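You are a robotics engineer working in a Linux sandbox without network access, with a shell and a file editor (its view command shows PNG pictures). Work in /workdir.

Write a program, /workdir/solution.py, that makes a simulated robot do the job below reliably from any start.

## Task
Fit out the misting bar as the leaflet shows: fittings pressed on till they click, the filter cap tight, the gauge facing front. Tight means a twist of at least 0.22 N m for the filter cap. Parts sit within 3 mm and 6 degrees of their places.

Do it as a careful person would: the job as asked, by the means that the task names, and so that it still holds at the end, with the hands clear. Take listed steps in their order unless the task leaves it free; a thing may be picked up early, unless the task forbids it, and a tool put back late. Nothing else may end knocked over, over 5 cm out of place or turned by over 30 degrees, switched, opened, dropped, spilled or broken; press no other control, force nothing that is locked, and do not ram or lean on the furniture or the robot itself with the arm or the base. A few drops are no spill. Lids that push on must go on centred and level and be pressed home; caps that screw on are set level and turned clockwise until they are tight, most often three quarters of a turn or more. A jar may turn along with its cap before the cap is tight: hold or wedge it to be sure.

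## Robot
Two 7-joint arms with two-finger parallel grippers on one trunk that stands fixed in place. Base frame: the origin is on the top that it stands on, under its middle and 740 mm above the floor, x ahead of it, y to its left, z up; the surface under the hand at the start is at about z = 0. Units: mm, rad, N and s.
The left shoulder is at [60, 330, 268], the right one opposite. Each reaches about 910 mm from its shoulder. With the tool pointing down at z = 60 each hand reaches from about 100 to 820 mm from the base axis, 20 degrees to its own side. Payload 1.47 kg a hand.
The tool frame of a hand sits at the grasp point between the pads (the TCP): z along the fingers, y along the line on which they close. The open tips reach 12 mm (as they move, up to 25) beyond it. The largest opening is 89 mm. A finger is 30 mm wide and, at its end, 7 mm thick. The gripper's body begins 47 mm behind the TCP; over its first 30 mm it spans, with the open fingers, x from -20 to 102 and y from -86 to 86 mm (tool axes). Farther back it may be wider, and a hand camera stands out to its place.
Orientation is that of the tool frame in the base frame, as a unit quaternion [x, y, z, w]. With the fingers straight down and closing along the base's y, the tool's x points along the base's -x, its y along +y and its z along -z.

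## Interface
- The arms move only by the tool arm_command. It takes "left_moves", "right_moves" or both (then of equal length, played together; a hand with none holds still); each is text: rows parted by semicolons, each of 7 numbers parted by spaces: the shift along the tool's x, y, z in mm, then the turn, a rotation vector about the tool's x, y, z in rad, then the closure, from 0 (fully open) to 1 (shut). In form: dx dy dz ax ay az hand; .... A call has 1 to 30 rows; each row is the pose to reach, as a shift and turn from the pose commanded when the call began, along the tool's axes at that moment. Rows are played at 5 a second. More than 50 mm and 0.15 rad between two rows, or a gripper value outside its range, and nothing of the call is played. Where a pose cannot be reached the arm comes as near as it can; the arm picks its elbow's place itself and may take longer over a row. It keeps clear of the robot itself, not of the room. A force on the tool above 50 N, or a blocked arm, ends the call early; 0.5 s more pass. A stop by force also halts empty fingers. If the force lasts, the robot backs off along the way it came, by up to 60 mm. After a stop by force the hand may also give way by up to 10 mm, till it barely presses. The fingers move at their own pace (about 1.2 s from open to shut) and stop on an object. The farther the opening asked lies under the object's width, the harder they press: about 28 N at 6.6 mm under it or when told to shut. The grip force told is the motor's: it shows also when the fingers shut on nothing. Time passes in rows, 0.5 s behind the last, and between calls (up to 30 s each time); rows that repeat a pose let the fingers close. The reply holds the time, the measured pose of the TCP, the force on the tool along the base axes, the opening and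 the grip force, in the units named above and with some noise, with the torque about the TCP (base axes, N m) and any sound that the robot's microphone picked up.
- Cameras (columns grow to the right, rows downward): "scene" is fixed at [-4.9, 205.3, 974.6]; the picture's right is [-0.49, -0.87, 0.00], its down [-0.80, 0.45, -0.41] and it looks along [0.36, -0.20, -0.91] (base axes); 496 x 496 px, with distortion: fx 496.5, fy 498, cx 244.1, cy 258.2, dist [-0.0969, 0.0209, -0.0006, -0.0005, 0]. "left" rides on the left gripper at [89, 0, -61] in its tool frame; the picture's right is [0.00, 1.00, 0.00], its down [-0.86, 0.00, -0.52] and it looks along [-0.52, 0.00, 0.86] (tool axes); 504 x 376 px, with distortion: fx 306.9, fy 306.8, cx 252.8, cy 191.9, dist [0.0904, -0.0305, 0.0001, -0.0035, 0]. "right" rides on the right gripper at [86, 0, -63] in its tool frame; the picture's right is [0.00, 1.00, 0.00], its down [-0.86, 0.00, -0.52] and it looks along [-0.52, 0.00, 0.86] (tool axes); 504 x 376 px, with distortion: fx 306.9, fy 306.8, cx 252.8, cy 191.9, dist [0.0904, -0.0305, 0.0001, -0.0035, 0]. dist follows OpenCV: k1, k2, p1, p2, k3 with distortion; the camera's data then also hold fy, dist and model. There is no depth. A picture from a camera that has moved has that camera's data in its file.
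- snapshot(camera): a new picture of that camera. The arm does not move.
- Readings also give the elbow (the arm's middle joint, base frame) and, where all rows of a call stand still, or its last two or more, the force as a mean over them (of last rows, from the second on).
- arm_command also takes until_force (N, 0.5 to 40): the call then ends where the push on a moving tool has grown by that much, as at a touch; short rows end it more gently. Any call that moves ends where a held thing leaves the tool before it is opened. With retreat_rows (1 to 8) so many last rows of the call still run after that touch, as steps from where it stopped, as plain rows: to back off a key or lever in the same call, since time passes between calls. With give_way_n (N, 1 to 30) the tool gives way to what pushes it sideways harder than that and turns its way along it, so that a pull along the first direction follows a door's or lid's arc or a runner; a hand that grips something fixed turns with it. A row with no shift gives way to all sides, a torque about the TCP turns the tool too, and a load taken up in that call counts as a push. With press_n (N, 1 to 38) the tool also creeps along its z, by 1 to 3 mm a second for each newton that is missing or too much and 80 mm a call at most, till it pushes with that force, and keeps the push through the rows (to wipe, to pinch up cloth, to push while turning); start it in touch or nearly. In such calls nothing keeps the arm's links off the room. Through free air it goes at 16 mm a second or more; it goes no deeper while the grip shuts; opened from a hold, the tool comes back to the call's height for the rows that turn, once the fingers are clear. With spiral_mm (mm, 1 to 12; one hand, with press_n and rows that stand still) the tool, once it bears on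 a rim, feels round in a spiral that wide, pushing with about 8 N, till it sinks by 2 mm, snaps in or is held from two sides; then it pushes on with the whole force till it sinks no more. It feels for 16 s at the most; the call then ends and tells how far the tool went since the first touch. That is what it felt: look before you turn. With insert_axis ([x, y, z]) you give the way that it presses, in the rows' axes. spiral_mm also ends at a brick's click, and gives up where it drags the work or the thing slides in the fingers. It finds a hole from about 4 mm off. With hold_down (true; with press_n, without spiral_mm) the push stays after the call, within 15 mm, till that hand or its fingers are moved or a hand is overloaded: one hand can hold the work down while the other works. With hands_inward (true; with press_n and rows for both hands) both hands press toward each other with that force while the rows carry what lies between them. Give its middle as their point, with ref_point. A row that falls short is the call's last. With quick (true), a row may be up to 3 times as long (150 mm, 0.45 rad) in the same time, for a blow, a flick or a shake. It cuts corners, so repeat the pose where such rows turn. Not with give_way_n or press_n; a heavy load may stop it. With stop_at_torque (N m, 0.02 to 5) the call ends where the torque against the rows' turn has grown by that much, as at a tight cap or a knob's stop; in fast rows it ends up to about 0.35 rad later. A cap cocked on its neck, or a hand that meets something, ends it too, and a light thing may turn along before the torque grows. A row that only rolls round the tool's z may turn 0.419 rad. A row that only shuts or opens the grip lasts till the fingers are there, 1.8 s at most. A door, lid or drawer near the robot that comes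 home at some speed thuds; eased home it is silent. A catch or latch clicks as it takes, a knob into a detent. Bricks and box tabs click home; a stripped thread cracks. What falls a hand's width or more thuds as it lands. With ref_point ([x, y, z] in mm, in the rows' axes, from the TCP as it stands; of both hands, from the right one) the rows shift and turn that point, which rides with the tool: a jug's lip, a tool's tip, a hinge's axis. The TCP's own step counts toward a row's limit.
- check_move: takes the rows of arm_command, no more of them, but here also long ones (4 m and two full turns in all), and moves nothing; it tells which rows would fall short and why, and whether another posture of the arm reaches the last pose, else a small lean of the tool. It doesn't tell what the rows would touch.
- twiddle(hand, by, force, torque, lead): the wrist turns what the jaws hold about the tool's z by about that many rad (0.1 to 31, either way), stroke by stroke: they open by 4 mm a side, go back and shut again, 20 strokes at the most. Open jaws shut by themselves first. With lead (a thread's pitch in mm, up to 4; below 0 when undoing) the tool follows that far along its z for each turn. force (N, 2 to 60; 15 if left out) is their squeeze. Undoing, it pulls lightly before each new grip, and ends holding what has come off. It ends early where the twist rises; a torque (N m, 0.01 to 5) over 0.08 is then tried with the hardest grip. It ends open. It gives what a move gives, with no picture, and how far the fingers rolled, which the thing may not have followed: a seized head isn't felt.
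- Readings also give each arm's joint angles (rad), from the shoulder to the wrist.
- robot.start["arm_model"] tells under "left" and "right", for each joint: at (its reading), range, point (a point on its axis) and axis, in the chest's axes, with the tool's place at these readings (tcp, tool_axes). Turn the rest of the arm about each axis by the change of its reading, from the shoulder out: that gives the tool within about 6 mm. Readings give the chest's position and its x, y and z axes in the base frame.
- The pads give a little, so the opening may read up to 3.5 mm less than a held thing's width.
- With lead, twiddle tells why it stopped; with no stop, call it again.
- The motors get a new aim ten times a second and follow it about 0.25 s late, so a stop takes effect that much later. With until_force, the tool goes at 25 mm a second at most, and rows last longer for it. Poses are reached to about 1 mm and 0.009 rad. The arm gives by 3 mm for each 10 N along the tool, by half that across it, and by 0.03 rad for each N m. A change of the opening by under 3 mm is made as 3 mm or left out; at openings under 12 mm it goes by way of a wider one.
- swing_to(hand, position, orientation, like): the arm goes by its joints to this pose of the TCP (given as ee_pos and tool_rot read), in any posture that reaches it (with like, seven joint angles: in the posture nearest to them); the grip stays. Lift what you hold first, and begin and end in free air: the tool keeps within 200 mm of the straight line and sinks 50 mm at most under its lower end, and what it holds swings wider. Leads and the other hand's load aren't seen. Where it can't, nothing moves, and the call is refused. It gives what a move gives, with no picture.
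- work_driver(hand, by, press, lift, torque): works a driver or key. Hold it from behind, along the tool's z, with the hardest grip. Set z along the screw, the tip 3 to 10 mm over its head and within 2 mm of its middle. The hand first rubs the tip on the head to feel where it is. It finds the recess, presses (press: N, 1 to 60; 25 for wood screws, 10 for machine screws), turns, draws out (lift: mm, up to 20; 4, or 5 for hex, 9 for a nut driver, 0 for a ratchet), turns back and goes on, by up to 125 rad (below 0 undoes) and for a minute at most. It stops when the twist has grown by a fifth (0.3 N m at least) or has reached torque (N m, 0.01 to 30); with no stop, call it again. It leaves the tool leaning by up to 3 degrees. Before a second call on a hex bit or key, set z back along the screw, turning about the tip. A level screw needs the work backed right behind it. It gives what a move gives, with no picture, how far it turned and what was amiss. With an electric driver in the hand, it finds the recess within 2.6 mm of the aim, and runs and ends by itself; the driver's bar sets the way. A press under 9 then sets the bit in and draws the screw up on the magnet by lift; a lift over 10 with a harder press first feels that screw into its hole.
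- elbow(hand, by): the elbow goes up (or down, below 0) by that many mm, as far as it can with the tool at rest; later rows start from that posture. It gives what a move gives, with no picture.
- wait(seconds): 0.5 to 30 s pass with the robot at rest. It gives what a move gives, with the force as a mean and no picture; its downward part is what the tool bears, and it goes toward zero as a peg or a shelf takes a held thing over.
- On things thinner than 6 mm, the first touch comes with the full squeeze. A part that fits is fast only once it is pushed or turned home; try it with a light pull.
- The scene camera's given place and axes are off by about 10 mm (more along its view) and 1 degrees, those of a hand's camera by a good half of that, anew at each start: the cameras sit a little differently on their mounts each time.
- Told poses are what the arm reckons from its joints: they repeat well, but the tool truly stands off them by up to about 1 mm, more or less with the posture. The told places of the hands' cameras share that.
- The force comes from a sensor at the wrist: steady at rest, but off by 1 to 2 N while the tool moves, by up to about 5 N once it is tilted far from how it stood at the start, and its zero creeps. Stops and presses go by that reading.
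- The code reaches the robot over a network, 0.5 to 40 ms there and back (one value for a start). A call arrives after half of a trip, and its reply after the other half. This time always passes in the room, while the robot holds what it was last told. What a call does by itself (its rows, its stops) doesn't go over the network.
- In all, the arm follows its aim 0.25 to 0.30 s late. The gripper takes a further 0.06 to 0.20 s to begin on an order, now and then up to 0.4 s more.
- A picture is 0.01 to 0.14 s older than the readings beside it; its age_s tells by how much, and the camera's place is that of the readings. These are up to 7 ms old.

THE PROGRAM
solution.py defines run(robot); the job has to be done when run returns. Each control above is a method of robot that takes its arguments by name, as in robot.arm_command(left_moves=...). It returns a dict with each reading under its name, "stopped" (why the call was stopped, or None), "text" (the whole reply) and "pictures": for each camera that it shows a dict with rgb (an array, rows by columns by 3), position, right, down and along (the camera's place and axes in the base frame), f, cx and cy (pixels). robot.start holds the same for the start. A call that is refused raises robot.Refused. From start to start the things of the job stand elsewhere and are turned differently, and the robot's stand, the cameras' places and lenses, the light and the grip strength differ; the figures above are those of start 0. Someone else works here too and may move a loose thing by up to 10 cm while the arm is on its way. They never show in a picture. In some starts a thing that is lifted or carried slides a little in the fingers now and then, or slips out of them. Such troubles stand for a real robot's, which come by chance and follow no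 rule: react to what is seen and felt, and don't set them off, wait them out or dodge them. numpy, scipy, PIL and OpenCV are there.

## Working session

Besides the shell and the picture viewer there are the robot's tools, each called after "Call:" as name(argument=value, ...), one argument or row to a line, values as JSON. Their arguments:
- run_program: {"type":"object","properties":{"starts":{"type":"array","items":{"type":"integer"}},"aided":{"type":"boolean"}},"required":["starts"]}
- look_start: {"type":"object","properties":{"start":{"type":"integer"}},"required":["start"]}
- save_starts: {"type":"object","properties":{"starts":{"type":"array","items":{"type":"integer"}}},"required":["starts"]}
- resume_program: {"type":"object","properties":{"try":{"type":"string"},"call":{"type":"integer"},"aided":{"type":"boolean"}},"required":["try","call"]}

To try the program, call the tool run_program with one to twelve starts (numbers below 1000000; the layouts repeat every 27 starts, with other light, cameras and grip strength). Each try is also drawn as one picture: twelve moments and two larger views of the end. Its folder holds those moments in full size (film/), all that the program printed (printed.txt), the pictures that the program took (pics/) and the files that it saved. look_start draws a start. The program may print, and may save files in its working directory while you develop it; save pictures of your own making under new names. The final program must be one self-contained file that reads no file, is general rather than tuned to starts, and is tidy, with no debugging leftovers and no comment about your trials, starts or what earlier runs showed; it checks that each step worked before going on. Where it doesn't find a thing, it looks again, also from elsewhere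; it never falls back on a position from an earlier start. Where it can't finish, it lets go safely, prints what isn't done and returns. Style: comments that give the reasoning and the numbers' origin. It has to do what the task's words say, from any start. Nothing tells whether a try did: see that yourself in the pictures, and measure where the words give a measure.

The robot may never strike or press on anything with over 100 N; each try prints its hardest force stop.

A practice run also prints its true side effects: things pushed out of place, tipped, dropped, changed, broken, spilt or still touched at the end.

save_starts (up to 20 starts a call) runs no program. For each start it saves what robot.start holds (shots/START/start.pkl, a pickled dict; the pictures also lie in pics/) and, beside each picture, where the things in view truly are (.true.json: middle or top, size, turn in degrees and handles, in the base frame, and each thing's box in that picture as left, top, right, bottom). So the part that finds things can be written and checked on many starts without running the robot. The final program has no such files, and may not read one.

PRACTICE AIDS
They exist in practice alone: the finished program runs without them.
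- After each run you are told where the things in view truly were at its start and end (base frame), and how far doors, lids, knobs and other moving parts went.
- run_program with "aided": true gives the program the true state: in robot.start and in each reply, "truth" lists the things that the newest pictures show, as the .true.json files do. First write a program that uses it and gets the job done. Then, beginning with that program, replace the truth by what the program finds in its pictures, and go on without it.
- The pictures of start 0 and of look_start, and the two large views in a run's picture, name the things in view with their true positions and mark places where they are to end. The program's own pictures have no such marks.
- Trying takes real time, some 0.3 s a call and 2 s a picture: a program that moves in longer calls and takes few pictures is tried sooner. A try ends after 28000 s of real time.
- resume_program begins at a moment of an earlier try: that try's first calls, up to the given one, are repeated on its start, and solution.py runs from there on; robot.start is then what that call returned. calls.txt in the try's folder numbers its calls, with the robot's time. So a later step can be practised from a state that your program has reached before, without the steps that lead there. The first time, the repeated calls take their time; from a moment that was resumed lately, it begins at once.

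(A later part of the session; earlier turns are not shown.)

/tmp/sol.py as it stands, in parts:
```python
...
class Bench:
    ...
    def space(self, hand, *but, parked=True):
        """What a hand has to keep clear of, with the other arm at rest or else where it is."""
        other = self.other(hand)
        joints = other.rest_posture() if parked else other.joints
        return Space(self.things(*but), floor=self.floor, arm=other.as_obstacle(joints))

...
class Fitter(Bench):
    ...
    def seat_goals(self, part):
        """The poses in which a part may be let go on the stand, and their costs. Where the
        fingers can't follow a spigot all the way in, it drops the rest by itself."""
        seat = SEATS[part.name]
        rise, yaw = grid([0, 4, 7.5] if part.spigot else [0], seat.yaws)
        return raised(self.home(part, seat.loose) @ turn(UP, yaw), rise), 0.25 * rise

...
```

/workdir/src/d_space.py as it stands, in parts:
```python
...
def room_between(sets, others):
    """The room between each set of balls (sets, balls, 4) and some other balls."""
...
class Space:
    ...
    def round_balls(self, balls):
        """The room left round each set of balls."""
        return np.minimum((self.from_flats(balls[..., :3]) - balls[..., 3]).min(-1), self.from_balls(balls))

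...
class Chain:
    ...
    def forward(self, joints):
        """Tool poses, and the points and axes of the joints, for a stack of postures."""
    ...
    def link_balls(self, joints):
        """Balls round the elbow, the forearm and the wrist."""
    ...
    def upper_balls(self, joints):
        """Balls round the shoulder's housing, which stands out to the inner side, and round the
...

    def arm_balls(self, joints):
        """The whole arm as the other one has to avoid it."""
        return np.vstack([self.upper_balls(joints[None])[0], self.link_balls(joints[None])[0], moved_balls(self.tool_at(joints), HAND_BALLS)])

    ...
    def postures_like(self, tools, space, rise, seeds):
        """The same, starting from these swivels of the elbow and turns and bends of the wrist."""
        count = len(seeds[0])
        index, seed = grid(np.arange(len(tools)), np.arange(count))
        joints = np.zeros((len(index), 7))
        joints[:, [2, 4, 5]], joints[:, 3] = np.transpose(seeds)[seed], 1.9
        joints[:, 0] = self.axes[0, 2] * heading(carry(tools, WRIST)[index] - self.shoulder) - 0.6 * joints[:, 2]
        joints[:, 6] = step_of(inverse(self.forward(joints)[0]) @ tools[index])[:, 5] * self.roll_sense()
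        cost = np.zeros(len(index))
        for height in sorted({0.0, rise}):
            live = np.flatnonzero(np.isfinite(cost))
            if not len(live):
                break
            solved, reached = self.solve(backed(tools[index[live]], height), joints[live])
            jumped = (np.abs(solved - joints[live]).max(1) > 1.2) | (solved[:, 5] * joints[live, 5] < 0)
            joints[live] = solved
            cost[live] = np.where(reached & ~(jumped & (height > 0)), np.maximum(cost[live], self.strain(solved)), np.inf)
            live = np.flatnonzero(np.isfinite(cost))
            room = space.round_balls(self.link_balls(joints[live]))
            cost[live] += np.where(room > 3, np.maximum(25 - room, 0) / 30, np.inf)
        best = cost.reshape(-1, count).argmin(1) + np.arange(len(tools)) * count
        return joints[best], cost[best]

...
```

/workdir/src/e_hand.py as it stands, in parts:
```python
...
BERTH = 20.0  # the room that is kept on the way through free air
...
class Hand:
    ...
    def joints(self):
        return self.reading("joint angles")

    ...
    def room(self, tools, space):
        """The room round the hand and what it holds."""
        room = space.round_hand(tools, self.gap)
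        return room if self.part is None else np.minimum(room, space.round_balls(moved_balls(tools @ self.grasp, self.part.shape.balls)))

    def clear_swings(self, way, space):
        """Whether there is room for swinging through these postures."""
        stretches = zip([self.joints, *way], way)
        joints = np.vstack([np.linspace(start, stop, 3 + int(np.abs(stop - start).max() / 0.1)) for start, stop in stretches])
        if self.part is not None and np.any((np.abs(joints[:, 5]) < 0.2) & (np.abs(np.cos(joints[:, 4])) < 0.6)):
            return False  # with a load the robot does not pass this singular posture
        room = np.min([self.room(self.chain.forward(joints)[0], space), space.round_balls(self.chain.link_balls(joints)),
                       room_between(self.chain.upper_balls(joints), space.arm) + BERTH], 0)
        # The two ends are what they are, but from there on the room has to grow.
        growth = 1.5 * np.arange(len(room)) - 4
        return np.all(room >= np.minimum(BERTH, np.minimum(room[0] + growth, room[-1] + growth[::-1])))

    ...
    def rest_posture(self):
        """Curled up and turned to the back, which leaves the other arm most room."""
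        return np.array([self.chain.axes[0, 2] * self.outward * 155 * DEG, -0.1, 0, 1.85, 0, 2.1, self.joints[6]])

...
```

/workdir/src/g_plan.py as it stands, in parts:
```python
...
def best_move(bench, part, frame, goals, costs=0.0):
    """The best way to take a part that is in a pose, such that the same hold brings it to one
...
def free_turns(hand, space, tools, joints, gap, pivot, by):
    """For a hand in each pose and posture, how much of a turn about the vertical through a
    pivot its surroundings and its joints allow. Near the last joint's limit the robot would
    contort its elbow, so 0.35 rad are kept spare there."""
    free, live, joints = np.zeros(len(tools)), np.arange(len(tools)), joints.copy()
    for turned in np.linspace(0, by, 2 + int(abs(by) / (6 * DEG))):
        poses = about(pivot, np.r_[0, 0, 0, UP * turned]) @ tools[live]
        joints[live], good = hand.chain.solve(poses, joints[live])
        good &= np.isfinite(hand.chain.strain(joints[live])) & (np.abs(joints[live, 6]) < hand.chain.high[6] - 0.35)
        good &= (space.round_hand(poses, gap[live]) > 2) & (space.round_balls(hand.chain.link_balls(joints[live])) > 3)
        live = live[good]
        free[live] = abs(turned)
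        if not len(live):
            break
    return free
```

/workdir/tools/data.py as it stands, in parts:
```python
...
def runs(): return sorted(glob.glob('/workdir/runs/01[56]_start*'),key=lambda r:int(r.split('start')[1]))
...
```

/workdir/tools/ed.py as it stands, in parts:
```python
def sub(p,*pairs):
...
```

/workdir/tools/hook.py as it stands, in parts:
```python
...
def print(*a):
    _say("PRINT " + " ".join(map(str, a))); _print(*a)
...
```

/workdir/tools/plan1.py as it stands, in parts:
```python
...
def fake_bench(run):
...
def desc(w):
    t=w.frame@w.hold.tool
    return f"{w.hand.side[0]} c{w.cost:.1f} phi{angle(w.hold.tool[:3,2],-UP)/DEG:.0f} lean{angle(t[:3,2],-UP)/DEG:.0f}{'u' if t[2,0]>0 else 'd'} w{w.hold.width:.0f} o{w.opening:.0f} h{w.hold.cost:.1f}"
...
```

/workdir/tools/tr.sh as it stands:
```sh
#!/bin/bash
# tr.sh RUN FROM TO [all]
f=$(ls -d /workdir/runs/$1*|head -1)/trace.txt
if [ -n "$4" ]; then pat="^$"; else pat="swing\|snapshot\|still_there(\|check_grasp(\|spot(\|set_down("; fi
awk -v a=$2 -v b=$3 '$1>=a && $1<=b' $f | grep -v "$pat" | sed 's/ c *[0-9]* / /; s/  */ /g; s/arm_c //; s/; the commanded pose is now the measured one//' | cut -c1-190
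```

```bash
cd /workdir; cat > /tmp/e3.py <<'EOF'
exec(open('tools/ed.py').read())
sub('d_space.py',
('''    def arm_balls(self, joints):
''','''    def room(self, joints, space):
        """The room round the links. The upper arm has only the other arm to fear."""
        upper = room_between(self.upper_balls(joints), space.arm)
        return np.where(upper < 0, upper, space.round_balls(self.link_balls(joints)))

    def arm_balls(self, joints):
'''),
("            room = space.round_balls(self.link_balls(joints[live]))\n","            room = self.room(joints[live], space)\n"),
)
sub('e_hand.py',
('''        room = np.min([self.room(self.chain.forward(joints)[0], space), space.round_balls(self.chain.link_balls(joints)),
                       room_between(self.chain.upper_balls(joints), space.arm) + BERTH], 0)
''','''        room = np.minimum(self.room(self.chain.forward(joints)[0], space), self.chain.room(joints, space))
'''))
sub('g_plan.py',("(space.round_balls(hand.chain.link_balls(joints[live])) > 3)","(hand.chain.room(joints[live], space) > 3)"))
EOF
python3 /tmp/e3.py; tools/build.sh dev; python3 - <<'EOF'
exec(open('/workdir/tools/plan1.py').read().split("if __name__")[0])
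b=fake_bench(runs()[0]); p=b.parts[0]; print(desc(best_move(b,p,p.pose,*b.seat_goals(p))))
h=b.hands[0]; print(h.chain.room(np.zeros((0,7)),b.space(h)), h.clear_swings([h.rest_posture()],b.space(h)))
EOF
```

```text
2502 solution.py
l c1.7 phi30 lean30u w13 o34 h1.1
[] True
```

Call:
run_program(
  starts=[1,2,4,5,6,7,16,20,22,24,26,19],
  aided=true,
)

```text
start 1: the program ran to its end; ended at 1557 s after 818 calls; force stops 2, the hardest at 50 N; side effects: none; picture: runs/032_start1/film.png
truly, at the start (base frame, mm): misting bar stand middle [268.0, 6.0, 37.0], turned -22.0 degrees; filter screen middle [330.0, -179.0, 34.0], turned -81.0 degrees; red riser pipe middle [327.0, 214.0, 18.0], turned 20.0 degrees; red mist nozzle middle [232.0, 240.0, 18.0], turned 86.0 degrees; yellow riser pipe middle [371.0, 303.0, 61.0], turned -84.0 degrees; yellow mist nozzle middle [400.0, 208.0, 18.0], turned -19.0 degrees; green riser pipe middle [365.0, 362.0, 74.0], turned -84.0 degrees; green mist nozzle middle [442.0, 295.0, 9.0], turned -121.0 degrees; filter cap middle [314.0, -350.0, 22.0], turned 31.0 degrees; pressure gauge middle [409.0, -338.0, 19.0], turned 114.0 degrees; end stopper middle [252.0, -248.0, 20.0], turned -152.0 degrees; tap grip middle [175.0, 211.0, 15.0], turned -50.0 degrees; hose coupling middle [334.0, 265.0, 21.0], turned 67.0 degrees; leaflet middle [552.0, 23.0, 133.0], turned -89.0 degrees; ware board middle [292.0, 294.0, 13.0], turned -84.0 degrees; ware board middle [308.0, -265.0, 13.0], turned -91.0 degrees
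truly, at the end (base frame, mm): misting bar stand middle [267.0, 7.0, 37.0], turned -23.0 degrees; red riser pipe middle [364.0, 5.0, 75.0], turned 68.0 degrees; red mist nozzle middle [364.0, 5.0, 119.0], turned -121.0 degrees; yellow riser pipe middle [300.0, 32.0, 88.0], turned -109.0 degrees; yellow mist nozzle middle [300.0, 32.0, 144.0], turned 74.0 degrees; green riser pipe middle [235.0, 59.0, 100.0], turned 18.0 degrees; green mist nozzle middle [235.0, 59.0, 169.0], turned 145.0 degrees; filter cap middle [276.0, -36.0, 76.0], turned 162.0 degrees; pressure gauge middle [345.0, -65.0, 73.0], turned -24.0 degrees; end stopper middle [171.0, 87.0, 56.0], turned 82.0 degrees; tap grip middle [202.0, -5.0, 55.0], turned 97.0 degrees; hose coupling middle [143.0, 20.0, 71.0], turned -75.0 degrees
tap: no free way for the left hand
The misting bar is fitted out.

start 2: the program ran to its end; ended at 1443 s after 763 calls; force stops 0; side effects: none; picture: runs/032_start2/film.png
truly, at the start (base frame, mm): misting bar stand middle [244.0, -23.0, 37.0], turned 155.0 degrees; filter screen middle [212.0, -236.0, 34.0], turned -85.0 degrees; red riser pipe middle [347.0, 344.0, 19.0], turned -125.0 degrees; red mist nozzle middle [254.0, 333.0, 18.0], turned -77.0 degrees; yellow riser pipe middle [390.0, 290.0, 61.0], turned -90.0 degrees; yellow mist nozzle middle [312.0, 292.0, 18.0], turned 119.0 degrees; green riser pipe middle [390.0, 350.0, 74.0], turned -90.0 degrees; green mist nozzle middle [367.0, 165.0, 9.0], turned -28.0 degrees; filter cap middle [301.0, -336.0, 22.0], turned -97.0 degrees; pressure gauge middle [403.0, -354.0, 45.0], turned -63.0 degrees; end stopper middle [215.0, -411.0, 11.0], turned -2.0 degrees; tap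 grip middle [330.0, 224.0, 17.0], turned 78.0 degrees; hose coupling middle [167.0, 310.0, 13.0], turned -134.0 degrees; leaflet middle [568.0, -93.0, 133.0], turned -95.0 degrees; ware board middle [310.0, 290.0, 13.0], turned -90.0 degrees; ware board middle [306.0, -291.0, 13.0], turned -97.0 degrees
truly, at the end (base frame, mm): misting bar stand middle [242.0, -20.0, 37.0], turned 156.0 degrees; red riser pipe middle [145.0, -16.0, 75.0], turned 55.0 degrees; red mist nozzle middle [145.0, -16.0, 119.0], turned 60.0 degrees; yellow riser pipe middle [209.0, -45.0, 88.0], turned -176.0 degrees; yellow mist nozzle middle [209.0, -45.0, 144.0], turned 179.0 degrees; green riser pipe middle [273.0, -73.0, 100.0], turned 162.0 degrees; green mist nozzle middle [273.0, -73.0, 170.0], turned -48.0 degrees; filter cap middle [234.0, 23.0, 76.0], turned -130.0 degrees; pressure gauge middle [166.0, 54.0, 73.0], turned 156.0 degrees; end stopper middle [337.0, -102.0, 56.0], turned 82.0 degrees; tap grip middle [307.0, -9.0, 55.0], turned -85.0 degrees; hose coupling middle [366.0, -36.0, 71.0], turned -156.0 degrees
The misting bar is fitted out.

start 4: the program ran to its end; ended at 1600 s after 867 calls; force stops 1, the hardest at 50 N; side effects: none; picture: runs/032_start4/film.png
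truly, at the start (base frame, mm): misting bar stand middle [227.0, -35.0, 37.0], turned -17.0 degrees; filter screen middle [320.0, -211.0, 34.0], turned 136.0 degrees; red riser pipe middle [308.0, 232.0, 19.0], turned 135.0 degrees; red mist nozzle middle [349.0, 208.0, 18.0], turned 78.0 degrees; yellow riser pipe middle [390.0, 290.0, 61.0], turned -90.0 degrees; yellow mist nozzle middle [171.0, 256.0, 9.0], turned -163.0 degrees; green riser pipe middle [390.0, 350.0, 74.0], turned -90.0 degrees; green mist nozzle middle [267.0, 229.0, 18.0], turned -49.0 degrees; filter cap middle [312.0, -344.0, 22.0], turned -89.0 degrees; pressure gauge middle [440.0, -328.0, 17.0], turned 167.0 degrees; tap grip middle [278.0, 338.0, 17.0], turned 98.0 degrees; hose coupling middle [387.0, 138.0, 14.0], turned -51.0 degrees; ware board middle [310.0, 290.0, 13.0], turned -90.0 degrees; leaflet middle [585.0, -68.0, 133.0], turned -90.0 degrees; ware board middle [311.0, -299.0, 13.0], turned -89.0 degrees
truly, at the end (base frame, mm): misting bar stand middle [226.0, -35.0, 37.0], turned -17.0 degrees; red riser pipe middle [323.0, -27.0, 75.0], turned 44.0 degrees; red mist nozzle middle [323.0, -27.0, 119.0], turned -74.0 degrees; yellow riser pipe middle [256.0, -7.0, 88.0], turned 170.0 degrees; yellow mist nozzle middle [256.0, -7.0, 144.0], turned -169.0 degrees; green riser pipe middle [189.0, 14.0, 100.0], turned 26.0 degrees; green mist nozzle middle [189.0, 14.0, 169.0], turned 170.0 degrees; filter cap middle [239.0, -77.0, 76.0], turned 28.0 degrees; pressure gauge middle [311.0, -99.0, 73.0], turned -17.0 degrees
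stopper: no free way for the right hand
tap: no longer in place: tap
The misting bar is fitted out.

start 5: the program ran to its end; ended at 1468 s after 770 calls; force stops 3, the hardest at 50 N; side effects: none; picture: runs/032_start5/film.png
truly, at the start (base frame, mm): misting bar stand middle [248.0, -13.0, 37.0], turned -179.0 degrees; filter screen middle [436.0, -229.0, 11.0], turned 111.0 degrees; red riser pipe middle [285.0, 227.0, 19.0], turned 114.0 degrees; red mist nozzle middle [381.0, 170.0, 9.0], turned -10.0 degrees; yellow riser pipe middle [390.0, 290.0, 61.0], turned -90.0 degrees; yellow mist nozzle middle [428.0, 160.0, 9.0], turned 111.0 degrees; green riser pipe middle [390.0, 350.0, 74.0], turned -90.0 degrees; green mist nozzle middle [451.0, 281.0, 9.0], turned -4.0 degrees; filter cap middle [283.0, -331.0, 22.0], turned -24.0 degrees; pressure gauge middle [412.0, -306.0, 19.0], turned 9.0 degrees; end stopper middle [188.0, -209.0, 20.0], turned 172.0 degrees; hose coupling middle [330.0, 307.0, 21.0], turned 131.0 degrees; leaflet middle [571.0, -26.0, 133.0], turned -91.0 degrees; ware board middle [310.0, 290.0, 13.0], turned -90.0 degrees; ware board middle [286.0, -268.0, 13.0], turned -79.0 degrees
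truly, at the end (base frame, mm): misting bar stand middle [248.0, -12.0, 37.0], turned -179.0 degrees; red riser pipe middle [159.0, -50.0, 75.0], turned 104.0 degrees; red mist nozzle middle [159.0, -50.0, 119.0], turned 85.0 degrees; yellow riser pipe middle [229.0, -49.0, 88.0], turned -163.0 degrees; yellow mist nozzle middle [229.0, -49.0, 144.0], turned 54.0 degrees; green riser pipe middle [299.0, -47.0, 100.0], turned 18.0 degrees; green mist nozzle middle [299.0, -47.0, 169.0], turned -158.0 degrees; filter cap middle [222.0, 23.0, 76.0], turned -45.0 degrees; pressure gauge middle [147.0, 22.0, 73.0], turned -179.0 degrees; end stopper middle [369.0, -46.0, 56.0], turned 65.0 degrees; tap grip middle [302.0, 25.0, 55.0], turned 63.0 degrees; hose coupling middle [367.0, 26.0, 71.0], turned 49.0 degrees
coupling: the coupling slipped out
tap: the right hand's swing was stopped: stopped (right hand): the force on the tool passed its limit at 50 N (the readings are from after the stop); the commanded pose is now the measured one
The misting bar is fitted out.

start 6: the program ran to its end; ended at 1714 s after 874 calls; force stops 1, the hardest at 50 N; side effects: none; picture: runs/032_start6/film.png
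truly, at the start (base frame, mm): misting bar stand middle [235.0, -12.0, 37.0], turned -3.0 degrees; filter screen middle [457.0, -368.0, 11.0], turned -91.0 degrees; red riser pipe middle [325.0, 299.0, 19.0], turned -97.0 degrees; red mist nozzle middle [437.0, 301.0, 16.0], turned 29.0 degrees; yellow riser pipe middle [395.0, 296.0, 61.0], turned -91.0 degrees; yellow mist nozzle middle [337.0, 240.0, 18.0], turned -112.0 degrees; green riser pipe middle [396.0, 356.0, 74.0], turned -91.0 degrees; filter cap middle [312.0, -354.0, 22.0], turned -91.0 degrees; pressure gauge middle [392.0, -355.0, 47.0], turned -91.0 degrees; end stopper middle [187.0, -181.0, 11.0], turned 127.0 degrees; hose coupling middle [349.0, 169.0, 13.0], turned -77.0 degrees; leaflet middle [562.0, -3.0, 133.0], turned -87.0 degrees; ware board middle [315.0, 298.0, 13.0], turned -91.0 degrees; ware board middle [312.0, -309.0, 13.0], turned -91.0 degrees
truly, at the end (base frame, mm): misting bar stand middle [234.0, -12.0, 37.0], turned -3.0 degrees; red riser pipe middle [326.0, 18.0, 75.0], turned 61.0 degrees; red mist nozzle middle [326.0, 18.0, 119.0], turned 68.0 degrees; yellow riser pipe middle [256.0, 22.0, 88.0], turned -110.0 degrees; yellow mist nozzle middle [256.0, 22.0, 144.0], turned -26.0 degrees; green riser pipe middle [187.0, 27.0, 100.0], turned -152.0 degrees; green mist nozzle middle [187.0, 27.0, 169.0], turned -83.0 degrees; filter cap middle [257.0, -50.0, 76.0], turned -175.0 degrees; pressure gauge middle [332.0, -54.0, 73.0], turned -3.0 degrees; end stopper middle [117.0, 31.0, 56.0], turned 164.0 degrees; tap grip middle [177.0, -45.0, 55.0], turned -123.0 degrees; hose coupling middle [112.0, -41.0, 71.0], turned -98.0 degrees
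cap: no longer in place: gauge
The misting bar is fitted out.

start 7: the program ran to its end; ended at 1529 s after 826 calls; force stops 0; side effects: none; picture: runs/032_start7/film.png
truly, at the start (base frame, mm): misting bar stand middle [244.0, -13.0, 37.0], turned 37.0 degrees; filter screen middle [340.0, -304.0, 34.0], turned 76.0 degrees; red riser pipe middle [259.0, 227.0, 19.0], turned 142.0 degrees; red mist nozzle middle [330.0, 171.0, 9.0], turned -39.0 degrees; yellow riser pipe middle [390.0, 290.0, 61.0], turned -90.0 degrees; green riser pipe middle [390.0, 350.0, 74.0], turned -90.0 degrees; green mist nozzle middle [344.0, 237.0, 18.0], turned 136.0 degrees; filter cap middle [292.0, -359.0, 22.0], turned -84.0 degrees; pressure gauge middle [425.0, -334.0, 14.0], turned -27.0 degrees; end stopper middle [389.0, -207.0, 20.0], turned -179.0 degrees; tap grip middle [438.0, 286.0, 14.0], turned -111.0 degrees; leaflet middle [559.0, -17.0, 133.0], turned -87.0 degrees
truly, at the end (base frame, mm): misting bar stand middle [243.0, -12.0, 37.0], turned 38.0 degrees; red riser pipe middle [293.0, 72.0, 75.0], turned 40.0 degrees; red mist nozzle middle [293.0, 72.0, 119.0], turned 25.0 degrees; yellow riser pipe middle [237.0, 29.0, 88.0], turned -96.0 degrees; yellow mist nozzle middle [237.0, 29.0, 144.0], turned 27.0 degrees; green riser pipe middle [182.0, -14.0, 100.0], turned -132.0 degrees; green mist nozzle middle [182.0, -14.0, 169.0], turned 42.0 degrees; filter cap middle [285.0, -25.0, 76.0], turned 95.0 degrees; pressure gauge middle [344.0, 21.0, 73.0], turned 38.0 degrees; end stopper middle [126.0, -57.0, 56.0], turned 15.0 degrees; tap grip middle [222.0, -74.0, 55.0], turned 38.0 degrees; hose coupling middle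 [170.0, -113.0, 71.0], turned 52.0 degrees
red nozzle: the right hand's swing was stopped: stopped (left hand): the held thing left the tool; the commanded pose is now the measured one
red nozzle: the red nozzle slipped out
The misting bar is fitted out.

start 16: the program ran to its end; ended at 1803 s after 1036 calls; force stops 2, the hardest at 50 N; side effects: none; picture: runs/032_start16/film.png
truly, at the start (base frame, mm): misting bar stand middle [265.0, -121.0, 37.0], turned 90.0 degrees; filter screen middle [461.0, -377.0, 11.0], turned -103.0 degrees; red riser pipe middle [182.0, 244.0, 15.0], turned -163.0 degrees; red mist nozzle middle [343.0, 217.0, 18.0], turned -104.0 degrees; yellow riser pipe middle [390.0, 190.0, 61.0], turned -90.0 degrees; yellow mist nozzle middle [277.0, 149.0, 18.0], turned -58.0 degrees; green riser pipe middle [390.0, 250.0, 74.0], turned -90.0 degrees; green mist nozzle middle [193.0, 166.0, 18.0], turned -56.0 degrees; filter cap middle [309.0, -435.0, 22.0], turned -91.0 degrees; pressure gauge middle [431.0, -425.0, 19.0], turned -18.0 degrees; end stopper middle [222.0, -454.0, 20.0], turned 142.0 degrees; tap grip middle [370.0, 54.0, 8.0], turned 180.0 degrees; hose coupling middle [211.0, 55.0, 13.0], turned -100.0 degrees; leaflet middle [584.0, -59.0, 133.0], turned -89.0 degrees; ware board middle [310.0, 190.0, 13.0], turned -90.0 degrees; ware board middle [310.0, -390.0, 13.0], turned -91.0 degrees
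truly, at the end (base frame, mm): misting bar stand middle [264.0, -123.0, 37.0], turned 90.0 degrees; red riser pipe middle [228.0, -33.0, 75.0], turned 154.0 degrees; red mist nozzle middle [228.0, -33.0, 119.0], turned -122.0 degrees; yellow riser pipe middle [228.0, -103.0, 88.0], turned 33.0 degrees; yellow mist nozzle middle [228.0, -103.0, 145.0], turned -23.0 degrees; green riser pipe middle [228.0, -173.0, 100.0], turned -166.0 degrees; green mist nozzle middle [228.0, -173.0, 169.0], turned -29.0 degrees; filter cap middle [300.0, -98.0, 76.0], turned -176.0 degrees; pressure gauge middle [300.0, -23.0, 73.0], turned 90.0 degrees; end stopper middle [229.0, -243.0, 56.0], turned -46.0 degrees; tap grip middle [300.0, -178.0, 55.0], turned 90.0 degrees; hose coupling middle [301.0, -243.0, 71.0], turned 147.0 degrees
red riser: no free way for the left hand
red nozzle: the red nozzle is not in its seat
The misting bar is fitted out.

start 20: the program ran to its end; ended at 1710 s after 872 calls; force stops 0; side effects: none; picture: runs/032_start20/film.png
truly, at the start (base frame, mm): misting bar stand middle [271.0, 36.0, 37.0], turned 151.0 degrees; filter screen middle [224.0, -342.0, 34.0], turned 141.0 degrees; red mist nozzle middle [310.0, 350.0, 25.0], turned -90.0 degrees; yellow riser pipe middle [390.0, 290.0, 61.0], turned -90.0 degrees; yellow mist nozzle middle [351.0, 225.0, 18.0], turned 105.0 degrees; green riser pipe middle [390.0, 350.0, 74.0], turned -90.0 degrees; green mist nozzle middle [443.0, 305.0, 9.0], turned 79.0 degrees; filter cap middle [287.0, -316.0, 22.0], turned 99.0 degrees; pressure gauge middle [383.0, -330.0, 47.0], turned -94.0 degrees; end stopper middle [327.0, -401.0, 11.0], turned 27.0 degrees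; tap grip middle [290.0, 259.0, 17.0], turned 60.0 degrees; hose coupling middle [427.0, 250.0, 21.0], turned 158.0 degrees; leaflet middle [576.0, -45.0, 133.0], turned -88.0 degrees; ware board middle [310.0, 290.0, 13.0], turned -90.0 degrees; ware board middle [306.0, -280.0, 13.0], turned -94.0 degrees
truly, at the end (base frame, mm): misting bar stand middle [270.0, 38.0, 37.0], turned 152.0 degrees; red riser pipe middle [174.0, 49.0, 75.0], turned 61.0 degrees; red mist nozzle middle [174.0, 49.0, 119.0], turned -93.0 degrees; yellow riser pipe middle [235.0, 16.0, 88.0], turned -135.0 degrees; yellow mist nozzle middle [235.0, 16.0, 144.0], turned -160.0 degrees; green riser pipe middle [297.0, -18.0, 100.0], turned 171.0 degrees; green mist nozzle middle [297.0, -18.0, 169.0], turned -107.0 degrees; filter cap middle [265.0, 81.0, 76.0], turned 78.0 degrees; pressure gauge middle [199.0, 117.0, 73.0], turned 151.0 degrees; end stopper middle [359.0, -51.0, 56.0], turned -17.0 degrees; tap grip middle [335.0, 43.0, 55.0], turned 148.0 degrees; hose coupling middle [393.0, 13.0, 71.0], turned 36.0 degrees
The misting bar is fitted out.

start 22: the program ran to its end; ended at 1419 s after 765 calls; force stops 2, the hardest at 50 N; side effects: none; picture: runs/032_start22/film.png
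truly, at the start (base frame, mm): misting bar stand middle [273.0, 276.0, 37.0], turned 179.0 degrees; filter screen middle [381.0, -193.0, 34.0], turned 21.0 degrees; red riser pipe middle [199.0, 374.0, 17.0], turned -36.0 degrees; red mist nozzle middle [336.0, 506.0, 18.0], turned 30.0 degrees; yellow riser pipe middle [390.0, 490.0, 61.0], turned -90.0 degrees; yellow mist nozzle middle [354.0, 372.0, 9.0], turned -62.0 degrees; green riser pipe middle [390.0, 550.0, 74.0], turned -90.0 degrees; green mist nozzle middle [134.0, 442.0, 9.0], turned -2.0 degrees; pressure gauge middle [374.0, -142.0, 47.0], turned -87.0 degrees; tap grip middle [323.0, 450.0, 17.0], turned -127.0 degrees; hose coupling middle [240.0, 535.0, 36.0], turned -90.0 degrees; ware board middle [310.0, 490.0, 13.0], turned -90.0 degrees; leaflet middle [565.0, 152.0, 133.0], turned -91.0 degrees; tea towel middle [283.0, -354.0, 18.0], its own corners [[276.0, -341.0, 1.0], [230.0, -446.0, 5.0], [239.0, -439.0, 14.0], [391.0, -278.0, 1.0]], 30% lying open
truly, at the end (base frame, mm): misting bar stand middle [273.0, 276.0, 37.0], turned 179.0 degrees; filter screen middle [249.0, 311.0, 60.0], turned -53.0 degrees; red riser pipe middle [182.0, 241.0, 75.0], turned -80.0 degrees; red mist nozzle middle [183.0, 241.0, 120.0], turned -119.0 degrees; yellow riser pipe middle [252.0, 240.0, 88.0], turned -173.0 degrees; yellow mist nozzle middle [252.0, 240.0, 144.0], turned -86.0 degrees; green riser pipe middle [322.0, 239.0, 100.0], turned 31.0 degrees; green mist nozzle middle [322.0, 239.0, 169.0], turned -131.0 degrees; pressure gauge middle [370.0, -148.0, 47.0], turned -92.0 degrees; end stopper middle [392.0, 237.0, 56.0], turned 82.0 degrees; tap grip middle [329.0, 310.0, 55.0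], turned -61.0 degrees; hose coupling middle [394.0, 309.0, 71.0], turned -164.0 degrees
screen: no longer in place: gauge
screen: the screen is not in its seat
screen: the screen is nowhere to be seen
gauge: the gauge slipped out
gauge: the gauge is nowhere to be seen
Not done: screen, cap, gauge

start 24: the program ran to its end; ended at 1543 s after 825 calls; force stops 0; side effects: none; picture: runs/032_start24/film.png
truly, at the start (base frame, mm): misting bar stand middle [272.0, -11.0, 37.0], turned -93.0 degrees; filter screen middle [339.0, -270.0, 34.0], turned 140.0 degrees; red riser pipe middle [145.0, 251.0, 10.0], turned -19.0 degrees; red mist nozzle middle [379.0, 137.0, 9.0], turned -70.0 degrees; yellow riser pipe middle [390.0, 290.0, 61.0], turned -90.0 degrees; yellow mist nozzle middle [421.0, 163.0, 9.0], turned -175.0 degrees; green riser pipe middle [390.0, 350.0, 74.0], turned -90.0 degrees; green mist nozzle middle [265.0, 290.0, 18.0], turned 160.0 degrees; filter cap middle [342.0, -353.0, 22.0], turned -22.0 degrees; pressure gauge middle [396.0, -356.0, 47.0], turned -91.0 degrees; tap grip middle [348.0, 229.0, 17.0], turned -141.0 degrees; hose coupling middle [224.0, 312.0, 21.0], turned -90.0 degrees; leaflet middle [567.0, -75.0, 133.0], turned -93.0 degrees; ware board middle [310.0, 290.0, 13.0], turned -90.0 degrees; ware board middle [317.0, -310.0, 13.0], turned -91.0 degrees
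truly, at the end (base frame, mm): misting bar stand middle [270.0, -10.0, 37.0], turned -93.0 degrees; red riser pipe middle [302.0, -102.0, 75.0], turned -78.0 degrees; red mist nozzle middle [301.0, -102.0, 120.0], turned 5.0 degrees; yellow riser pipe middle [305.0, -32.0, 88.0], turned -158.0 degrees; yellow mist nozzle middle [305.0, -32.0, 145.0], turned -13.0 degrees; green riser pipe middle [309.0, 38.0, 100.0], turned -179.0 degrees; green mist nozzle middle [309.0, 38.0, 169.0], turned -86.0 degrees; filter cap middle [233.0, -33.0, 76.0], turned 6.0 degrees; pressure gauge middle [229.0, -108.0, 73.0], turned -93.0 degrees; end stopper middle [313.0, 108.0, 56.0], turned 58.0 degrees; tap grip middle [237.0, 47.0, 55.0], turned 89.0 degrees; hose coupling middle [241.0, 112.0, 71.0], turned 50.0 degrees
cap: no longer in place: gauge
The misting bar is fitted out.

start 26: the program ran to its end; ended at 1593 s after 833 calls; force stops 2, the hardest at 50 N; side effects: none; picture: runs/032_start26/film.png
truly, at the start (base frame, mm): misting bar stand middle [232.0, -20.0, 37.0], turned 35.0 degrees; filter screen middle [201.0, -240.0, 34.0], turned 92.0 degrees; red riser pipe middle [260.0, 253.0, 19.0], turned 171.0 degrees; red mist nozzle middle [412.0, 152.0, 9.0], turned -49.0 degrees; yellow riser pipe middle [381.0, 294.0, 61.0], turned -89.0 degrees; yellow mist nozzle middle [337.0, 334.0, 18.0], turned 158.0 degrees; green riser pipe middle [380.0, 354.0, 74.0], turned -89.0 degrees; green mist nozzle middle [262.0, 324.0, 18.0], turned -127.0 degrees; filter cap middle [307.0, -326.0, 22.0], turned -87.0 degrees; pressure gauge middle [387.0, -321.0, 47.0], turned -87.0 degrees; end stopper middle [294.0, -240.0, 20.0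], turned -13.0 degrees; tap grip middle [175.0, 310.0, 15.0], turned 56.0 degrees; hose coupling middle [215.0, 222.0, 21.0], turned 120.0 degrees; leaflet middle [571.0, -9.0, 133.0], turned -88.0 degrees; ware board middle [301.0, 293.0, 13.0], turned -89.0 degrees; ware board middle [304.0, -281.0, 13.0], turned -87.0 degrees
truly, at the end (base frame, mm): misting bar stand middle [232.0, -20.0, 37.0], turned 35.0 degrees; red riser pipe middle [285.0, 61.0, 75.0], turned 50.0 degrees; red mist nozzle middle [285.0, 61.0, 119.0], turned 146.0 degrees; yellow riser pipe middle [227.0, 21.0, 88.0], turned 49.0 degrees; yellow mist nozzle middle [227.0, 21.0, 145.0], turned 74.0 degrees; green riser pipe middle [170.0, -19.0, 100.0], turned -155.0 degrees; green mist nozzle middle [170.0, -19.0, 169.0], turned 59.0 degrees; filter cap middle [273.0, -35.0, 76.0], turned 103.0 degrees; pressure gauge middle [334.0, 8.0, 73.0], turned 36.0 degrees; end stopper middle [113.0, -60.0, 56.0], turned -23.0 degrees; tap grip middle [175.0, 310.0, 15.0], turned 57.0 degrees; hose coupling middle [154.0, -118.0, 71.0], turned -17.0 degrees
red nozzle: the red nozzle is not in its seat
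tap: the tap can't be got hold of
tap: the tap can't be got hold of
tap: the tap can't be got hold of
tap: the tap can't be got hold of
tap: the tap can't be got hold of
tap: the tap can't be got hold of
tap: the tap can't be got hold of
tap: the tap can't be got hold of
Not done: tap

start 19: the program ran to its end; ended at 1615 s after 915 calls; force stops 0; side effects: none; picture: runs/032_start19/film.png
truly, at the start (base frame, mm): misting bar stand middle [279.0, 243.0, 37.0], turned -91.0 degrees; red riser pipe middle [351.0, 595.0, 19.0], turned -13.0 degrees; red mist nozzle middle [262.0, 600.0, 18.0], turned 107.0 degrees; yellow riser pipe middle [384.0, 551.0, 61.0], turned -97.0 degrees; yellow mist nozzle middle [150.0, 600.0, 9.0], turned 3.0 degrees; green riser pipe middle [391.0, 611.0, 74.0], turned -97.0 degrees; green mist nozzle middle [428.0, 569.0, 16.0], turned -14.0 degrees; filter cap middle [289.0, -73.0, 22.0], turned -59.0 degrees; pressure gauge middle [447.0, -91.0, 13.0], turned -40.0 degrees; end stopper middle [420.0, 117.0, 11.0], turned 108.0 degrees; tap grip middle [402.0, 402.0, 8.0], turned -98.0 degrees; hose coupling middle [331.0, 528.0, 21.0], turned -179.0 degrees; ware board middle [304.0, 562.0, 13.0], turned -97.0 degrees; ware board middle [308.0, -55.0, 13.0], turned -90.0 degrees; leaflet middle [562.0, 220.0, 133.0], turned -87.0 degrees
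truly, at the end (base frame, mm): misting bar stand middle [279.0, 243.0, 37.0], turned -91.0 degrees; filter screen middle [243.0, 219.0, 60.0], turned 51.0 degrees; red riser pipe middle [313.0, 152.0, 75.0], turned -55.0 degrees; red mist nozzle middle [313.0, 152.0, 119.0], turned -71.0 degrees; yellow riser pipe middle [314.0, 222.0, 88.0], turned -139.0 degrees; yellow mist nozzle middle [314.0, 222.0, 144.0], turned 48.0 degrees; green riser pipe middle [316.0, 292.0, 100.0], turned 162.0 degrees; green mist nozzle middle [316.0, 292.0, 169.0], turned 36.0 degrees; filter cap middle [289.0, -73.0, 22.0], turned -59.0 degrees; pressure gauge middle [241.0, 144.0, 73.0], turned -91.0 degrees; end stopper middle [318.0, 362.0, 56.0], turned 83.0 degrees; tap grip middle [670.0, 334.0, 8.0], turned -142.0 degrees; hose coupling middle [246.0, 363.0, 71.0], turned 11.0 degrees
stopper: the stopper slipped out
screen: the screen is not in its seat
screen: the screen is nowhere to be seen
tap: no free way for the left hand
tap: no free way for the left hand
tap: the tap is nowhere to be seen
Not done: screen, cap, tap
```

```bash
cd /workdir; for s in 1 4 5 6 16 22 26; do echo == $s; grep -n "passed its limit" runs/032_start$s/trace.txt | cut -c1-150; done; echo; grep -n "PRINT" runs/032_start{1,4,5,7,16,19,22,26}/trace.txt | cut -c10-130 | grep -v "got hold"
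```

```text
== 1
541: 299 t 547.4 c   61     . arm_c r n1  p[234.5 58.4 209.7] f[0.2 -0.4 0.7] tz0.00 g0.0 STOP stopped in row 1 (right hand): the force on the tool pa
1171: 683 t1271.5 c  203     . arm_c l n1  p[144.9 21.1 123.1] f[0.8 2.7 2.7] tz0.02 g0.0 STOP stopped in row 1 (left hand): the force on the tool pas
== 4
595: 324 t 586.6 c   67     . arm_c r n1  p[256.1 -5.4 185.0] f[0.1 -0.4 1.0] tz0.01 g0.0 STOP stopped in row 1 (right hand): the force on the tool pa
== 5
540: 308 t 583.7 c   63     . arm_c l n1  p[228.1 -50.5 185.2] f[-0.2 0.6 1.4] tz-0.01 g0.0 STOP stopped in row 1 (left hand): the force on the tool p
619: 354 t 661.6 c   67     . arm_c l n1  p[158.1 -52.2 160.0] f[-0.2 1.4 2.2] tz0.01 g0.0 STOP stopped in row 1 (left hand): the force on the tool pa
1095: 643 t1228.3 c  114       . swing r n1  p[616.1 -120.5 287.7] f[0.1 -0.3 0.6] tz-0.03 g47.4 q[0.4 0.5 0.0 1.1 -0.0 1.6 -0.4] STOP stopped (right 
1096: 643 t1228.3 c  114     take XX Setback: the right hand's swing was stopped: stopped (right hand): the force on the tool passed its limit at 50 N
1097: 643 t1228.3 c  114   mount XX Setback: the right hand's swing was stopped: stopped (right hand): the force on the tool passed its limit at 50 N 
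1098: 643 t1228.3 c  114   PRINT tap: the right hand's swing was stopped: stopped (right hand): the force on the tool passed its limit at 50 N (the re
== 6
1252: 744 t1431.8 c  134     . arm_c l n1  p[114.3 -41.3 122.3] f[-0.1 1.1 2.2] tz0.04 g0.0 STOP stopped in row 1 (left hand): the force on the tool p
== 16
1065: 642 t1049.0 c  107     . arm_c r n1  p[229.1 -33.0 159.6] f[-0.4 -1.0 1.3] tz0.00 g0.0 STOP stopped in row 1 (right hand): the force on the tool
1490: 902 t1551.1 c  144     . arm_c l n1  p[298.6 -242.1 122.9] f[-1.6 0.5 1.1] tz-0.04 g0.0 STOP stopped in row 1 (left hand): the force on the tool
== 22
552: 319 t 601.3 c   76     . arm_c l n1  p[322.7 238.8 210.2] f[-1.6 0.8 1.1] tz0.00 g0.0 STOP stopped in row 1 (left hand): the force on the tool pa
1165: 666 t1238.2 c  133     . arm_c l n1  p[393.2 308.4 122.5] f[-3.2 0.5 1.1] tz-0.03 g0.0 STOP stopped in row 1 (left hand): the force on the tool 
== 26
786: 470 t 814.1 c   74     . arm_c r n1  p[283.7 61.5 159.8] f[-0.9 -0.2 2.3] tz-0.01 g0.0 STOP stopped in row 1 (right hand): the force on the tool 
1184: 710 t1285.6 c  106     . arm_c l n1  p[149.3 -128.5 124.6] f[-0.4 -0.6 1.0] tz0.00 g0.0 STOP stopped in row 1 (left hand): the force on the tool

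start1/trace.txt:1203: 697 t1297.2 c  207   PRINT tap: no free way for the left hand
start1/trace.txt:1416: 818 t1556.5 c  228 PRINT The misting bar is fitted out.
start4/trace.txt:721: 397 t 720.0 c   96   PRINT stopper: no free way for the right hand
start4/trace.txt:1245: 719 t1316.3 c  155   PRINT tap: no longer in place: tap
start4/trace.txt:1497: 867 t1600.3 c  173 PRINT The misting bar is fitted out.
start5/trace.txt:982: 574 t1112.8 c  108   PRINT coupling: the coupling slipped out
start5/trace.txt:1098: 643 t1228.3 c  114   PRINT tap: the right hand's swing was stopped: stopped (right hand): the forc
start5/trace.txt:1300: 770 t1468.4 c  126 PRINT The misting bar is fitted out.
start7/trace.txt:617: 352 t 620.5 c   60   PRINT red nozzle: the right hand's swing was stopped: stopped (left hand): the
start7/trace.txt:623: 353 t 621.2 c   60   PRINT red nozzle: the red nozzle slipped out
start7/trace.txt:1378: 826 t1529.2 c  116 PRINT The misting bar is fitted out.
start16/trace.txt:375: 233 t 420.2 c   69   PRINT red riser: no free way for the left hand
start16/trace.txt:775: 464 t 777.8 c   92   PRINT red nozzle: the red nozzle is not in its seat
start16/trace.txt:1723:1036 t1803.4 c  162 PRINT The misting bar is fitted out.
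start19/trace.txt:807: 434 t 809.5 c   87   PRINT stopper: the stopper slipped out
start19/trace.txt:1047: 559 t1069.4 c  121   PRINT screen: the screen is not in its seat
start19/trace.txt:1101: 597 t1126.6 c  127   PRINT screen: the screen is nowhere to be seen
start19/trace.txt:1261: 709 t1296.6 c  133   PRINT tap: no free way for the left hand
start19/trace.txt:1337: 752 t1387.9 c  137   PRINT tap: no free way for the left hand
start19/trace.txt:1458: 837 t1464.4 c  142   PRINT tap: the tap is nowhere to be seen
start19/trace.txt:1580: 915 t1614.7 c  147 PRINT Not done: screen, cap, tap
start22/trace.txt:920: 522 t 996.4 c  112   PRINT screen: no longer in place: gauge
start22/trace.txt:1019: 572 t1083.7 c  124   PRINT screen: the screen is not in its seat
start22/trace.txt:1073: 610 t1142.6 c  128   PRINT screen: the screen is nowhere to be seen
start22/trace.txt:1267: 720 t1352.7 c  147   PRINT gauge: the gauge slipped out
start22/trace.txt:1327: 762 t1411.7 c  157   PRINT gauge: the gauge is nowhere to be seen
start22/trace.txt:1333: 765 t1419.2 c  157 PRINT Not done: screen, cap, gauge
start26/trace.txt:640: 380 t 678.0 c   66   PRINT red nozzle: the red nozzle is not in its seat
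start26/trace.txt:1421: 833 t1593.3 c  236 PRINT Not done: tap
```

```bash
cd /workdir; mkdir -p data/032; for s in 5 19 22 26 16; do cp -r runs/032_start$s data/032/; done; tools/tr.sh 032_start5 634 652 all | cut -c1-170; echo; tools/tr.sh 032_start19 548 562 all| cut -c1-150; echo; tools/tr.sh 032_start22 560 574 all| cut -c1-150
```

```text
 634 t1209.5 . l n1 p[367.9 25.1 122.3] f[2.7 0.0 28.8] tz-0.01 g0.0 HEARD snap
 635 t1211.0 . l n5 p[367.8 24.4 143.9] f[0.6 0.4 0.2] tz-0.02 g0.0
 636 t1212.2 . l n3 p[367.5 24.8 234.8] f[0.4 0.0 -0.3] tz-0.02 g0.0
 636 t1212.2 fit_out -> True
 636 t1212.2 fit_out(tap)
 636 t1212.2 mount(tap)
 636 t1212.2 take(tap, <r c3.2 phi0 lean0d w34 o47 h1.7 q[1.3 1.0 0.0 0.9 0.0 1.3 -1.2]>)
 637 t1214.3 . r n1 p[-185.1 -445.4 342.6] f[-0.1 0.1 0.7] tz-0.02 g47.4
 638 t1216.9 . swing l n1 p[263.9 620.6 273.0] f[1.3 0.8 -0.1] tz-0.05 g0.0 q[-0.9 -0.1 -0.0 2.0 0.0 1.6 -2.1]
 639 t1219.5 . swing l n1 p[-185.4 444.1 343.1] f[0.4 -1.7 -0.2] tz0.11 g0.0 q[-2.6 -0.1 -0.1 1.8 -0.0 2.1 -2.1]
 640 t1222.2 . swing r n1 p[13.5 -671.3 349.9] f[0.1 0.1 0.5] tz-0.01 g47.4 q[-1.7 -0.1 -0.0 1.7 -0.0 1.9 1.4]
 641 t1224.2 . swing r n1 p[379.3 -602.0 374.8] f[0.1 0.2 0.4] tz-0.01 g47.4 q[-1.1 -0.0 0.4 1.6 0.0 1.7 0.5]
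 642 t1227.2 . swing r n1 p[619.3 -162.9 295.9] f[0.1 0.1 0.6] tz-0.02 g47.4 q[0.3 0.5 -0.0 1.2 -0.0 1.6 -0.4]
 643 t1228.3 . swing r n1 p[616.1 -120.5 287.7] f[0.1 -0.3 0.6] tz-0.03 g47.4 q[0.4 0.5 0.0 1.1 -0.0 1.6 -0.4] STOP stopped (right hand): the force on the tool passed its
 643 t1228.3 take XX Setback: the right hand's swing was stopped: stopped (right hand): the force on the tool passed its limit at 50 N (the readings are from after the st
 643 t1228.3 mount XX Setback: the right hand's swing was stopped: stopped (right hand): the force on the tool passed its limit at 50 N (the readings are from after the s
 643 t1228.3 PRINT tap: the right hand's swing was stopped: stopped (right hand): the force on the tool passed its limit at 50 N (the readings are from after the stop)
 643 t1228.3 recover(tap, .)
 643 t1228.3 free_hand()
 644 t1229.2 . r n1 p[616.5 -121.8 298.4] f[0.0 0.1 0.8] tz-0.02 g47.4
 644 t1229.2 catch_up(())
 644 t1229.2 find(tap)
 645 t1231.7 . swing r n1 p[228.3 -734.6 321.9] f[0.2 -0.2 0.7] tz-0.01 g47.4 q[-1.1 0.2 -0.0 1.5 0.0 1.8 -0.4]
 646 t1234.1 . swing r n1 p[-185.5 -444.0 343.2] f[-0.2 0.2 0.8] tz-0.03 g47.4 q[-2.5 -0.1 -0.2 1.9 -0.0 2.1 -0.4]
 647 t1236.8 . swing l n1 p[75.0 602.7 236.9] f[2.1 -0.7 -0.2] tz-0.18 g0.0 q[-1.5 -0.1 -0.1 2.2 0.1 1.7 -2.2]
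 648 t1238.6 . swing l n1 p[298.1 414.3 141.0] f[1.5 0.3 0.1] tz-0.11 g0.0 q[-0.6 -0.2 0.0 2.5 0.3 1.4 -2.3]
 649 t1238.6 . snapshot #117 left
 650 t1240.9 . swing l n1 p[298.5 270.1 141.1] f[-1.5 0.0 0.1] tz-0.12 g0.0 q[0.5 -0.2 0.0 2.5 -0.3 1.3 -2.5]
 651 t1240.9 . snapshot #118 left
 652 t1242.8 . swing l n1 p[339.8 342.1 141.6] f[-0.3 1.1 0.0] tz0.07 g0.0 q[0.2 -0.0 -0.2 2.3 -0.0 1.4 -1.6]

 548 t1045.0 . snapshot #127 left
 548 t1045.0 locate_load: views 3 score 0.51 foot[-0.6 -0.2 -2.6] tilt 1.5 each[0.42 0.38 0.52] doubt 0.13
 549 t1047.8 . swing l n1 p[-185.7 444.4 343.9] f[0.6 0.3 0.3] tz-0.03 g0.0 q[-2.6 -0.1 -0.1 1.9 -0.0 2.1 0.0]
 549 t1047.8 sight_load -> True err[1.0 0.7 0.9] tilt 1.7/0
 550 t1049.0 . r n1 {'until_force': 6.0} p[244.8 219.6 132.7] f[-0.7 -0.4 -0.8] tz0.01 g21.4
 550 t1049.0 set_down(@[244.4 220.0 106.1], True)
 551 t1052.4 . r n14 {'until_force': 4} p[244.9 219.9 106.3] f[-0.9 -0.4 -0.8] tz0.01 g21.4
 551 t1052.4 set_down -> 0.25
 551 t1052.4 let_go(37.00)
 552 t1053.5 . r n1 p[244.9 219.9 106.3] f[-0.7 -0.4 -0.6] tz0.01 g37.1
 553 t1054.7 . r n3 p[244.7 219.5 126.8] f[-0.8 -0.3 -0.7] tz0.00 g37.1
 554 t1055.8 . r n3 p[244.7 218.8 234.6] f[-0.7 -0.5 -1.0] tz0.00 g37.1
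 554 t1055.8 press(screen)
 554 t1055.8 touch_top(screen)
 555 t1058.1 . r n1 p[244.9 219.2 235.2] f[-0.7 -0.4 -0.4] tz0.01 g0.0
 555 t1058.1 come_over(screen, <r c0.2 phi10 lean10u w0 o0 h0.7 q[1.2 0.3 0.0 1.8 0.2 0.9 -2.5]>)
 556 t1059.0 . swing r n1 p[242.7 220.9 286.5] f[-0.9 -0.7 -0.4] tz-0.03 g0.0 q[1.2 0.3 0.0 1.6 0.1 1.2 -2.5]
 557 t1059.0 . snapshot #128 right
 557 t1059.0 still_there(., stand, 1.00)
 557 t1059.0 still_there -> True err[1.8 1.4] yaw-0.3 at[281 244 93]
 557 t1059.0 come_over -> @[243.2 222.0 111.0]
 558 t1065.5 . r n6 {'until_force': 6.0} p[243.4 221.4 141.3] f[-0.8 -0.3 -0.3] tz-0.01 g0.0
 559 t1069.4 . r n17 {'until_force': 3} p[243.3 222.5 109.9] f[-0.9 -1.2 2.4] tz-0.01 g0.0
 559 t1069.4 press XX Setback: the screen is not in its seat
 559 t1069.4 PRINT screen: the screen is not in its seat
 559 t1069.4 recover(screen, .)
 559 t1069.4 free_hand()
 560 t1070.2 . r n1 p[242.9 221.9 117.8] f[-0.7 -0.4 -0.5] tz-0.01 g0.0
 561 t1071.3 . r n3 p[242.7 221.4 235.1] f[-0.9 -0.4 -1.0] tz-0.01 g0.0
 561 t1071.3 catch_up(())
 561 t1071.3 find(screen)
 562 t1073.3 . swing r n1 p[548.7 -193.4 249.0] f[-0.3 -1.0 -0.3] tz-0.01 g0.0 q[0.2 0.2 0.0 1.7 0.1 1.3 -2.5]

 560 t1063.4 . r n1 p[248.7 310.4 118.7] f[-1.6 0.7 0.5] tz-0.01 g23.6
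 561 t1064.2 . r n1 p[248.4 310.4 116.1] f[-1.5 0.4 0.0] tz-0.01 g23.6
 562 t1065.0 . r n1 p[248.6 310.6 114.0] f[-1.5 0.3 0.3] tz0.00 g23.6
 563 t1065.7 . r n1 p[248.8 310.7 110.7] f[-1.2 0.1 0.2] tz0.00 g23.6
 563 t1065.7 set_down -> 1.60
 563 t1065.7 let_go(37.00)
 564 t1066.9 . r n1 p[248.7 310.6 111.1] f[-1.2 0.2 0.6] tz-0.01 g36.4
 565 t1068.1 . r n3 p[249.9 310.7 131.7] f[-1.2 0.1 0.1] tz-0.02 g36.4
 566 t1069.3 . r n3 p[250.7 310.6 233.7] f[-1.4 0.1 0.0] tz-0.01 g36.4
 566 t1069.3 press(screen)
 566 t1069.3 touch_top(screen)
 567 t1071.4 . r n1 p[250.9 310.5 234.8] f[-1.4 0.2 0.7] tz-0.01 g0.0
 567 t1071.4 come_over(screen, <r c0.6 phi20 lean20u w0 o0 h1.4 q[1.2 1.0 0.0 0.8 0.3 1.6 -2.0]>)
 568 t1075.0 . swing r n1 p[181.0 -42.3 420.8] f[-1.3 0.2 0.5] tz0.00 g0.0 q[1.2 -0.5 0.0 2.0 0.0 1.7 -2.0]
 569 t1077.4 . swing r n1 p[244.3 311.5 184.0] f[-1.5 0.1 1.0] tz-0.04 g0.0 q[1.2 0.9 0.0 0.8 0.3 1.6 -2.0]
 570 t1077.4 . snapshot #121 right
 570 t1077.4 still_there(., stand, 1.00)
 570 t1077.4 still_there -> True err[1.1 -1.3] yaw-0.2 at[274 275 93]
 570 t1077.4 come_over -> @[244.4 311.3 113.9]
 571 t1079.8 . r n2 {'until_force': 6.0} p[244.1 311.1 143.6] f[-1.6 -0.1 1.2] tz-0.07 g0.0
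 572 t1083.7 . r n17 {'until_force': 3} p[244.5 311.6 110.6] f[-1.5 0.2 1.2] tz-0.04 g0.0
 572 t1083.7 press XX Setback: the screen is not in its seat
 572 t1083.7 PRINT screen: the screen is not in its seat
 572 t1083.7 recover(screen, .)
 572 t1083.7 free_hand()
 573 t1084.5 . r n1 p[244.1 311.0 120.2] f[-1.6 0.0 0.5] tz-0.05 g0.0
 574 t1085.7 . r n3 p[245.1 310.3 204.9] f[-1.4 0.0 0.4] tz-0.06 g0.0
 574 t1085.7 catch_up(())
 574 t1085.7 find(screen)
```

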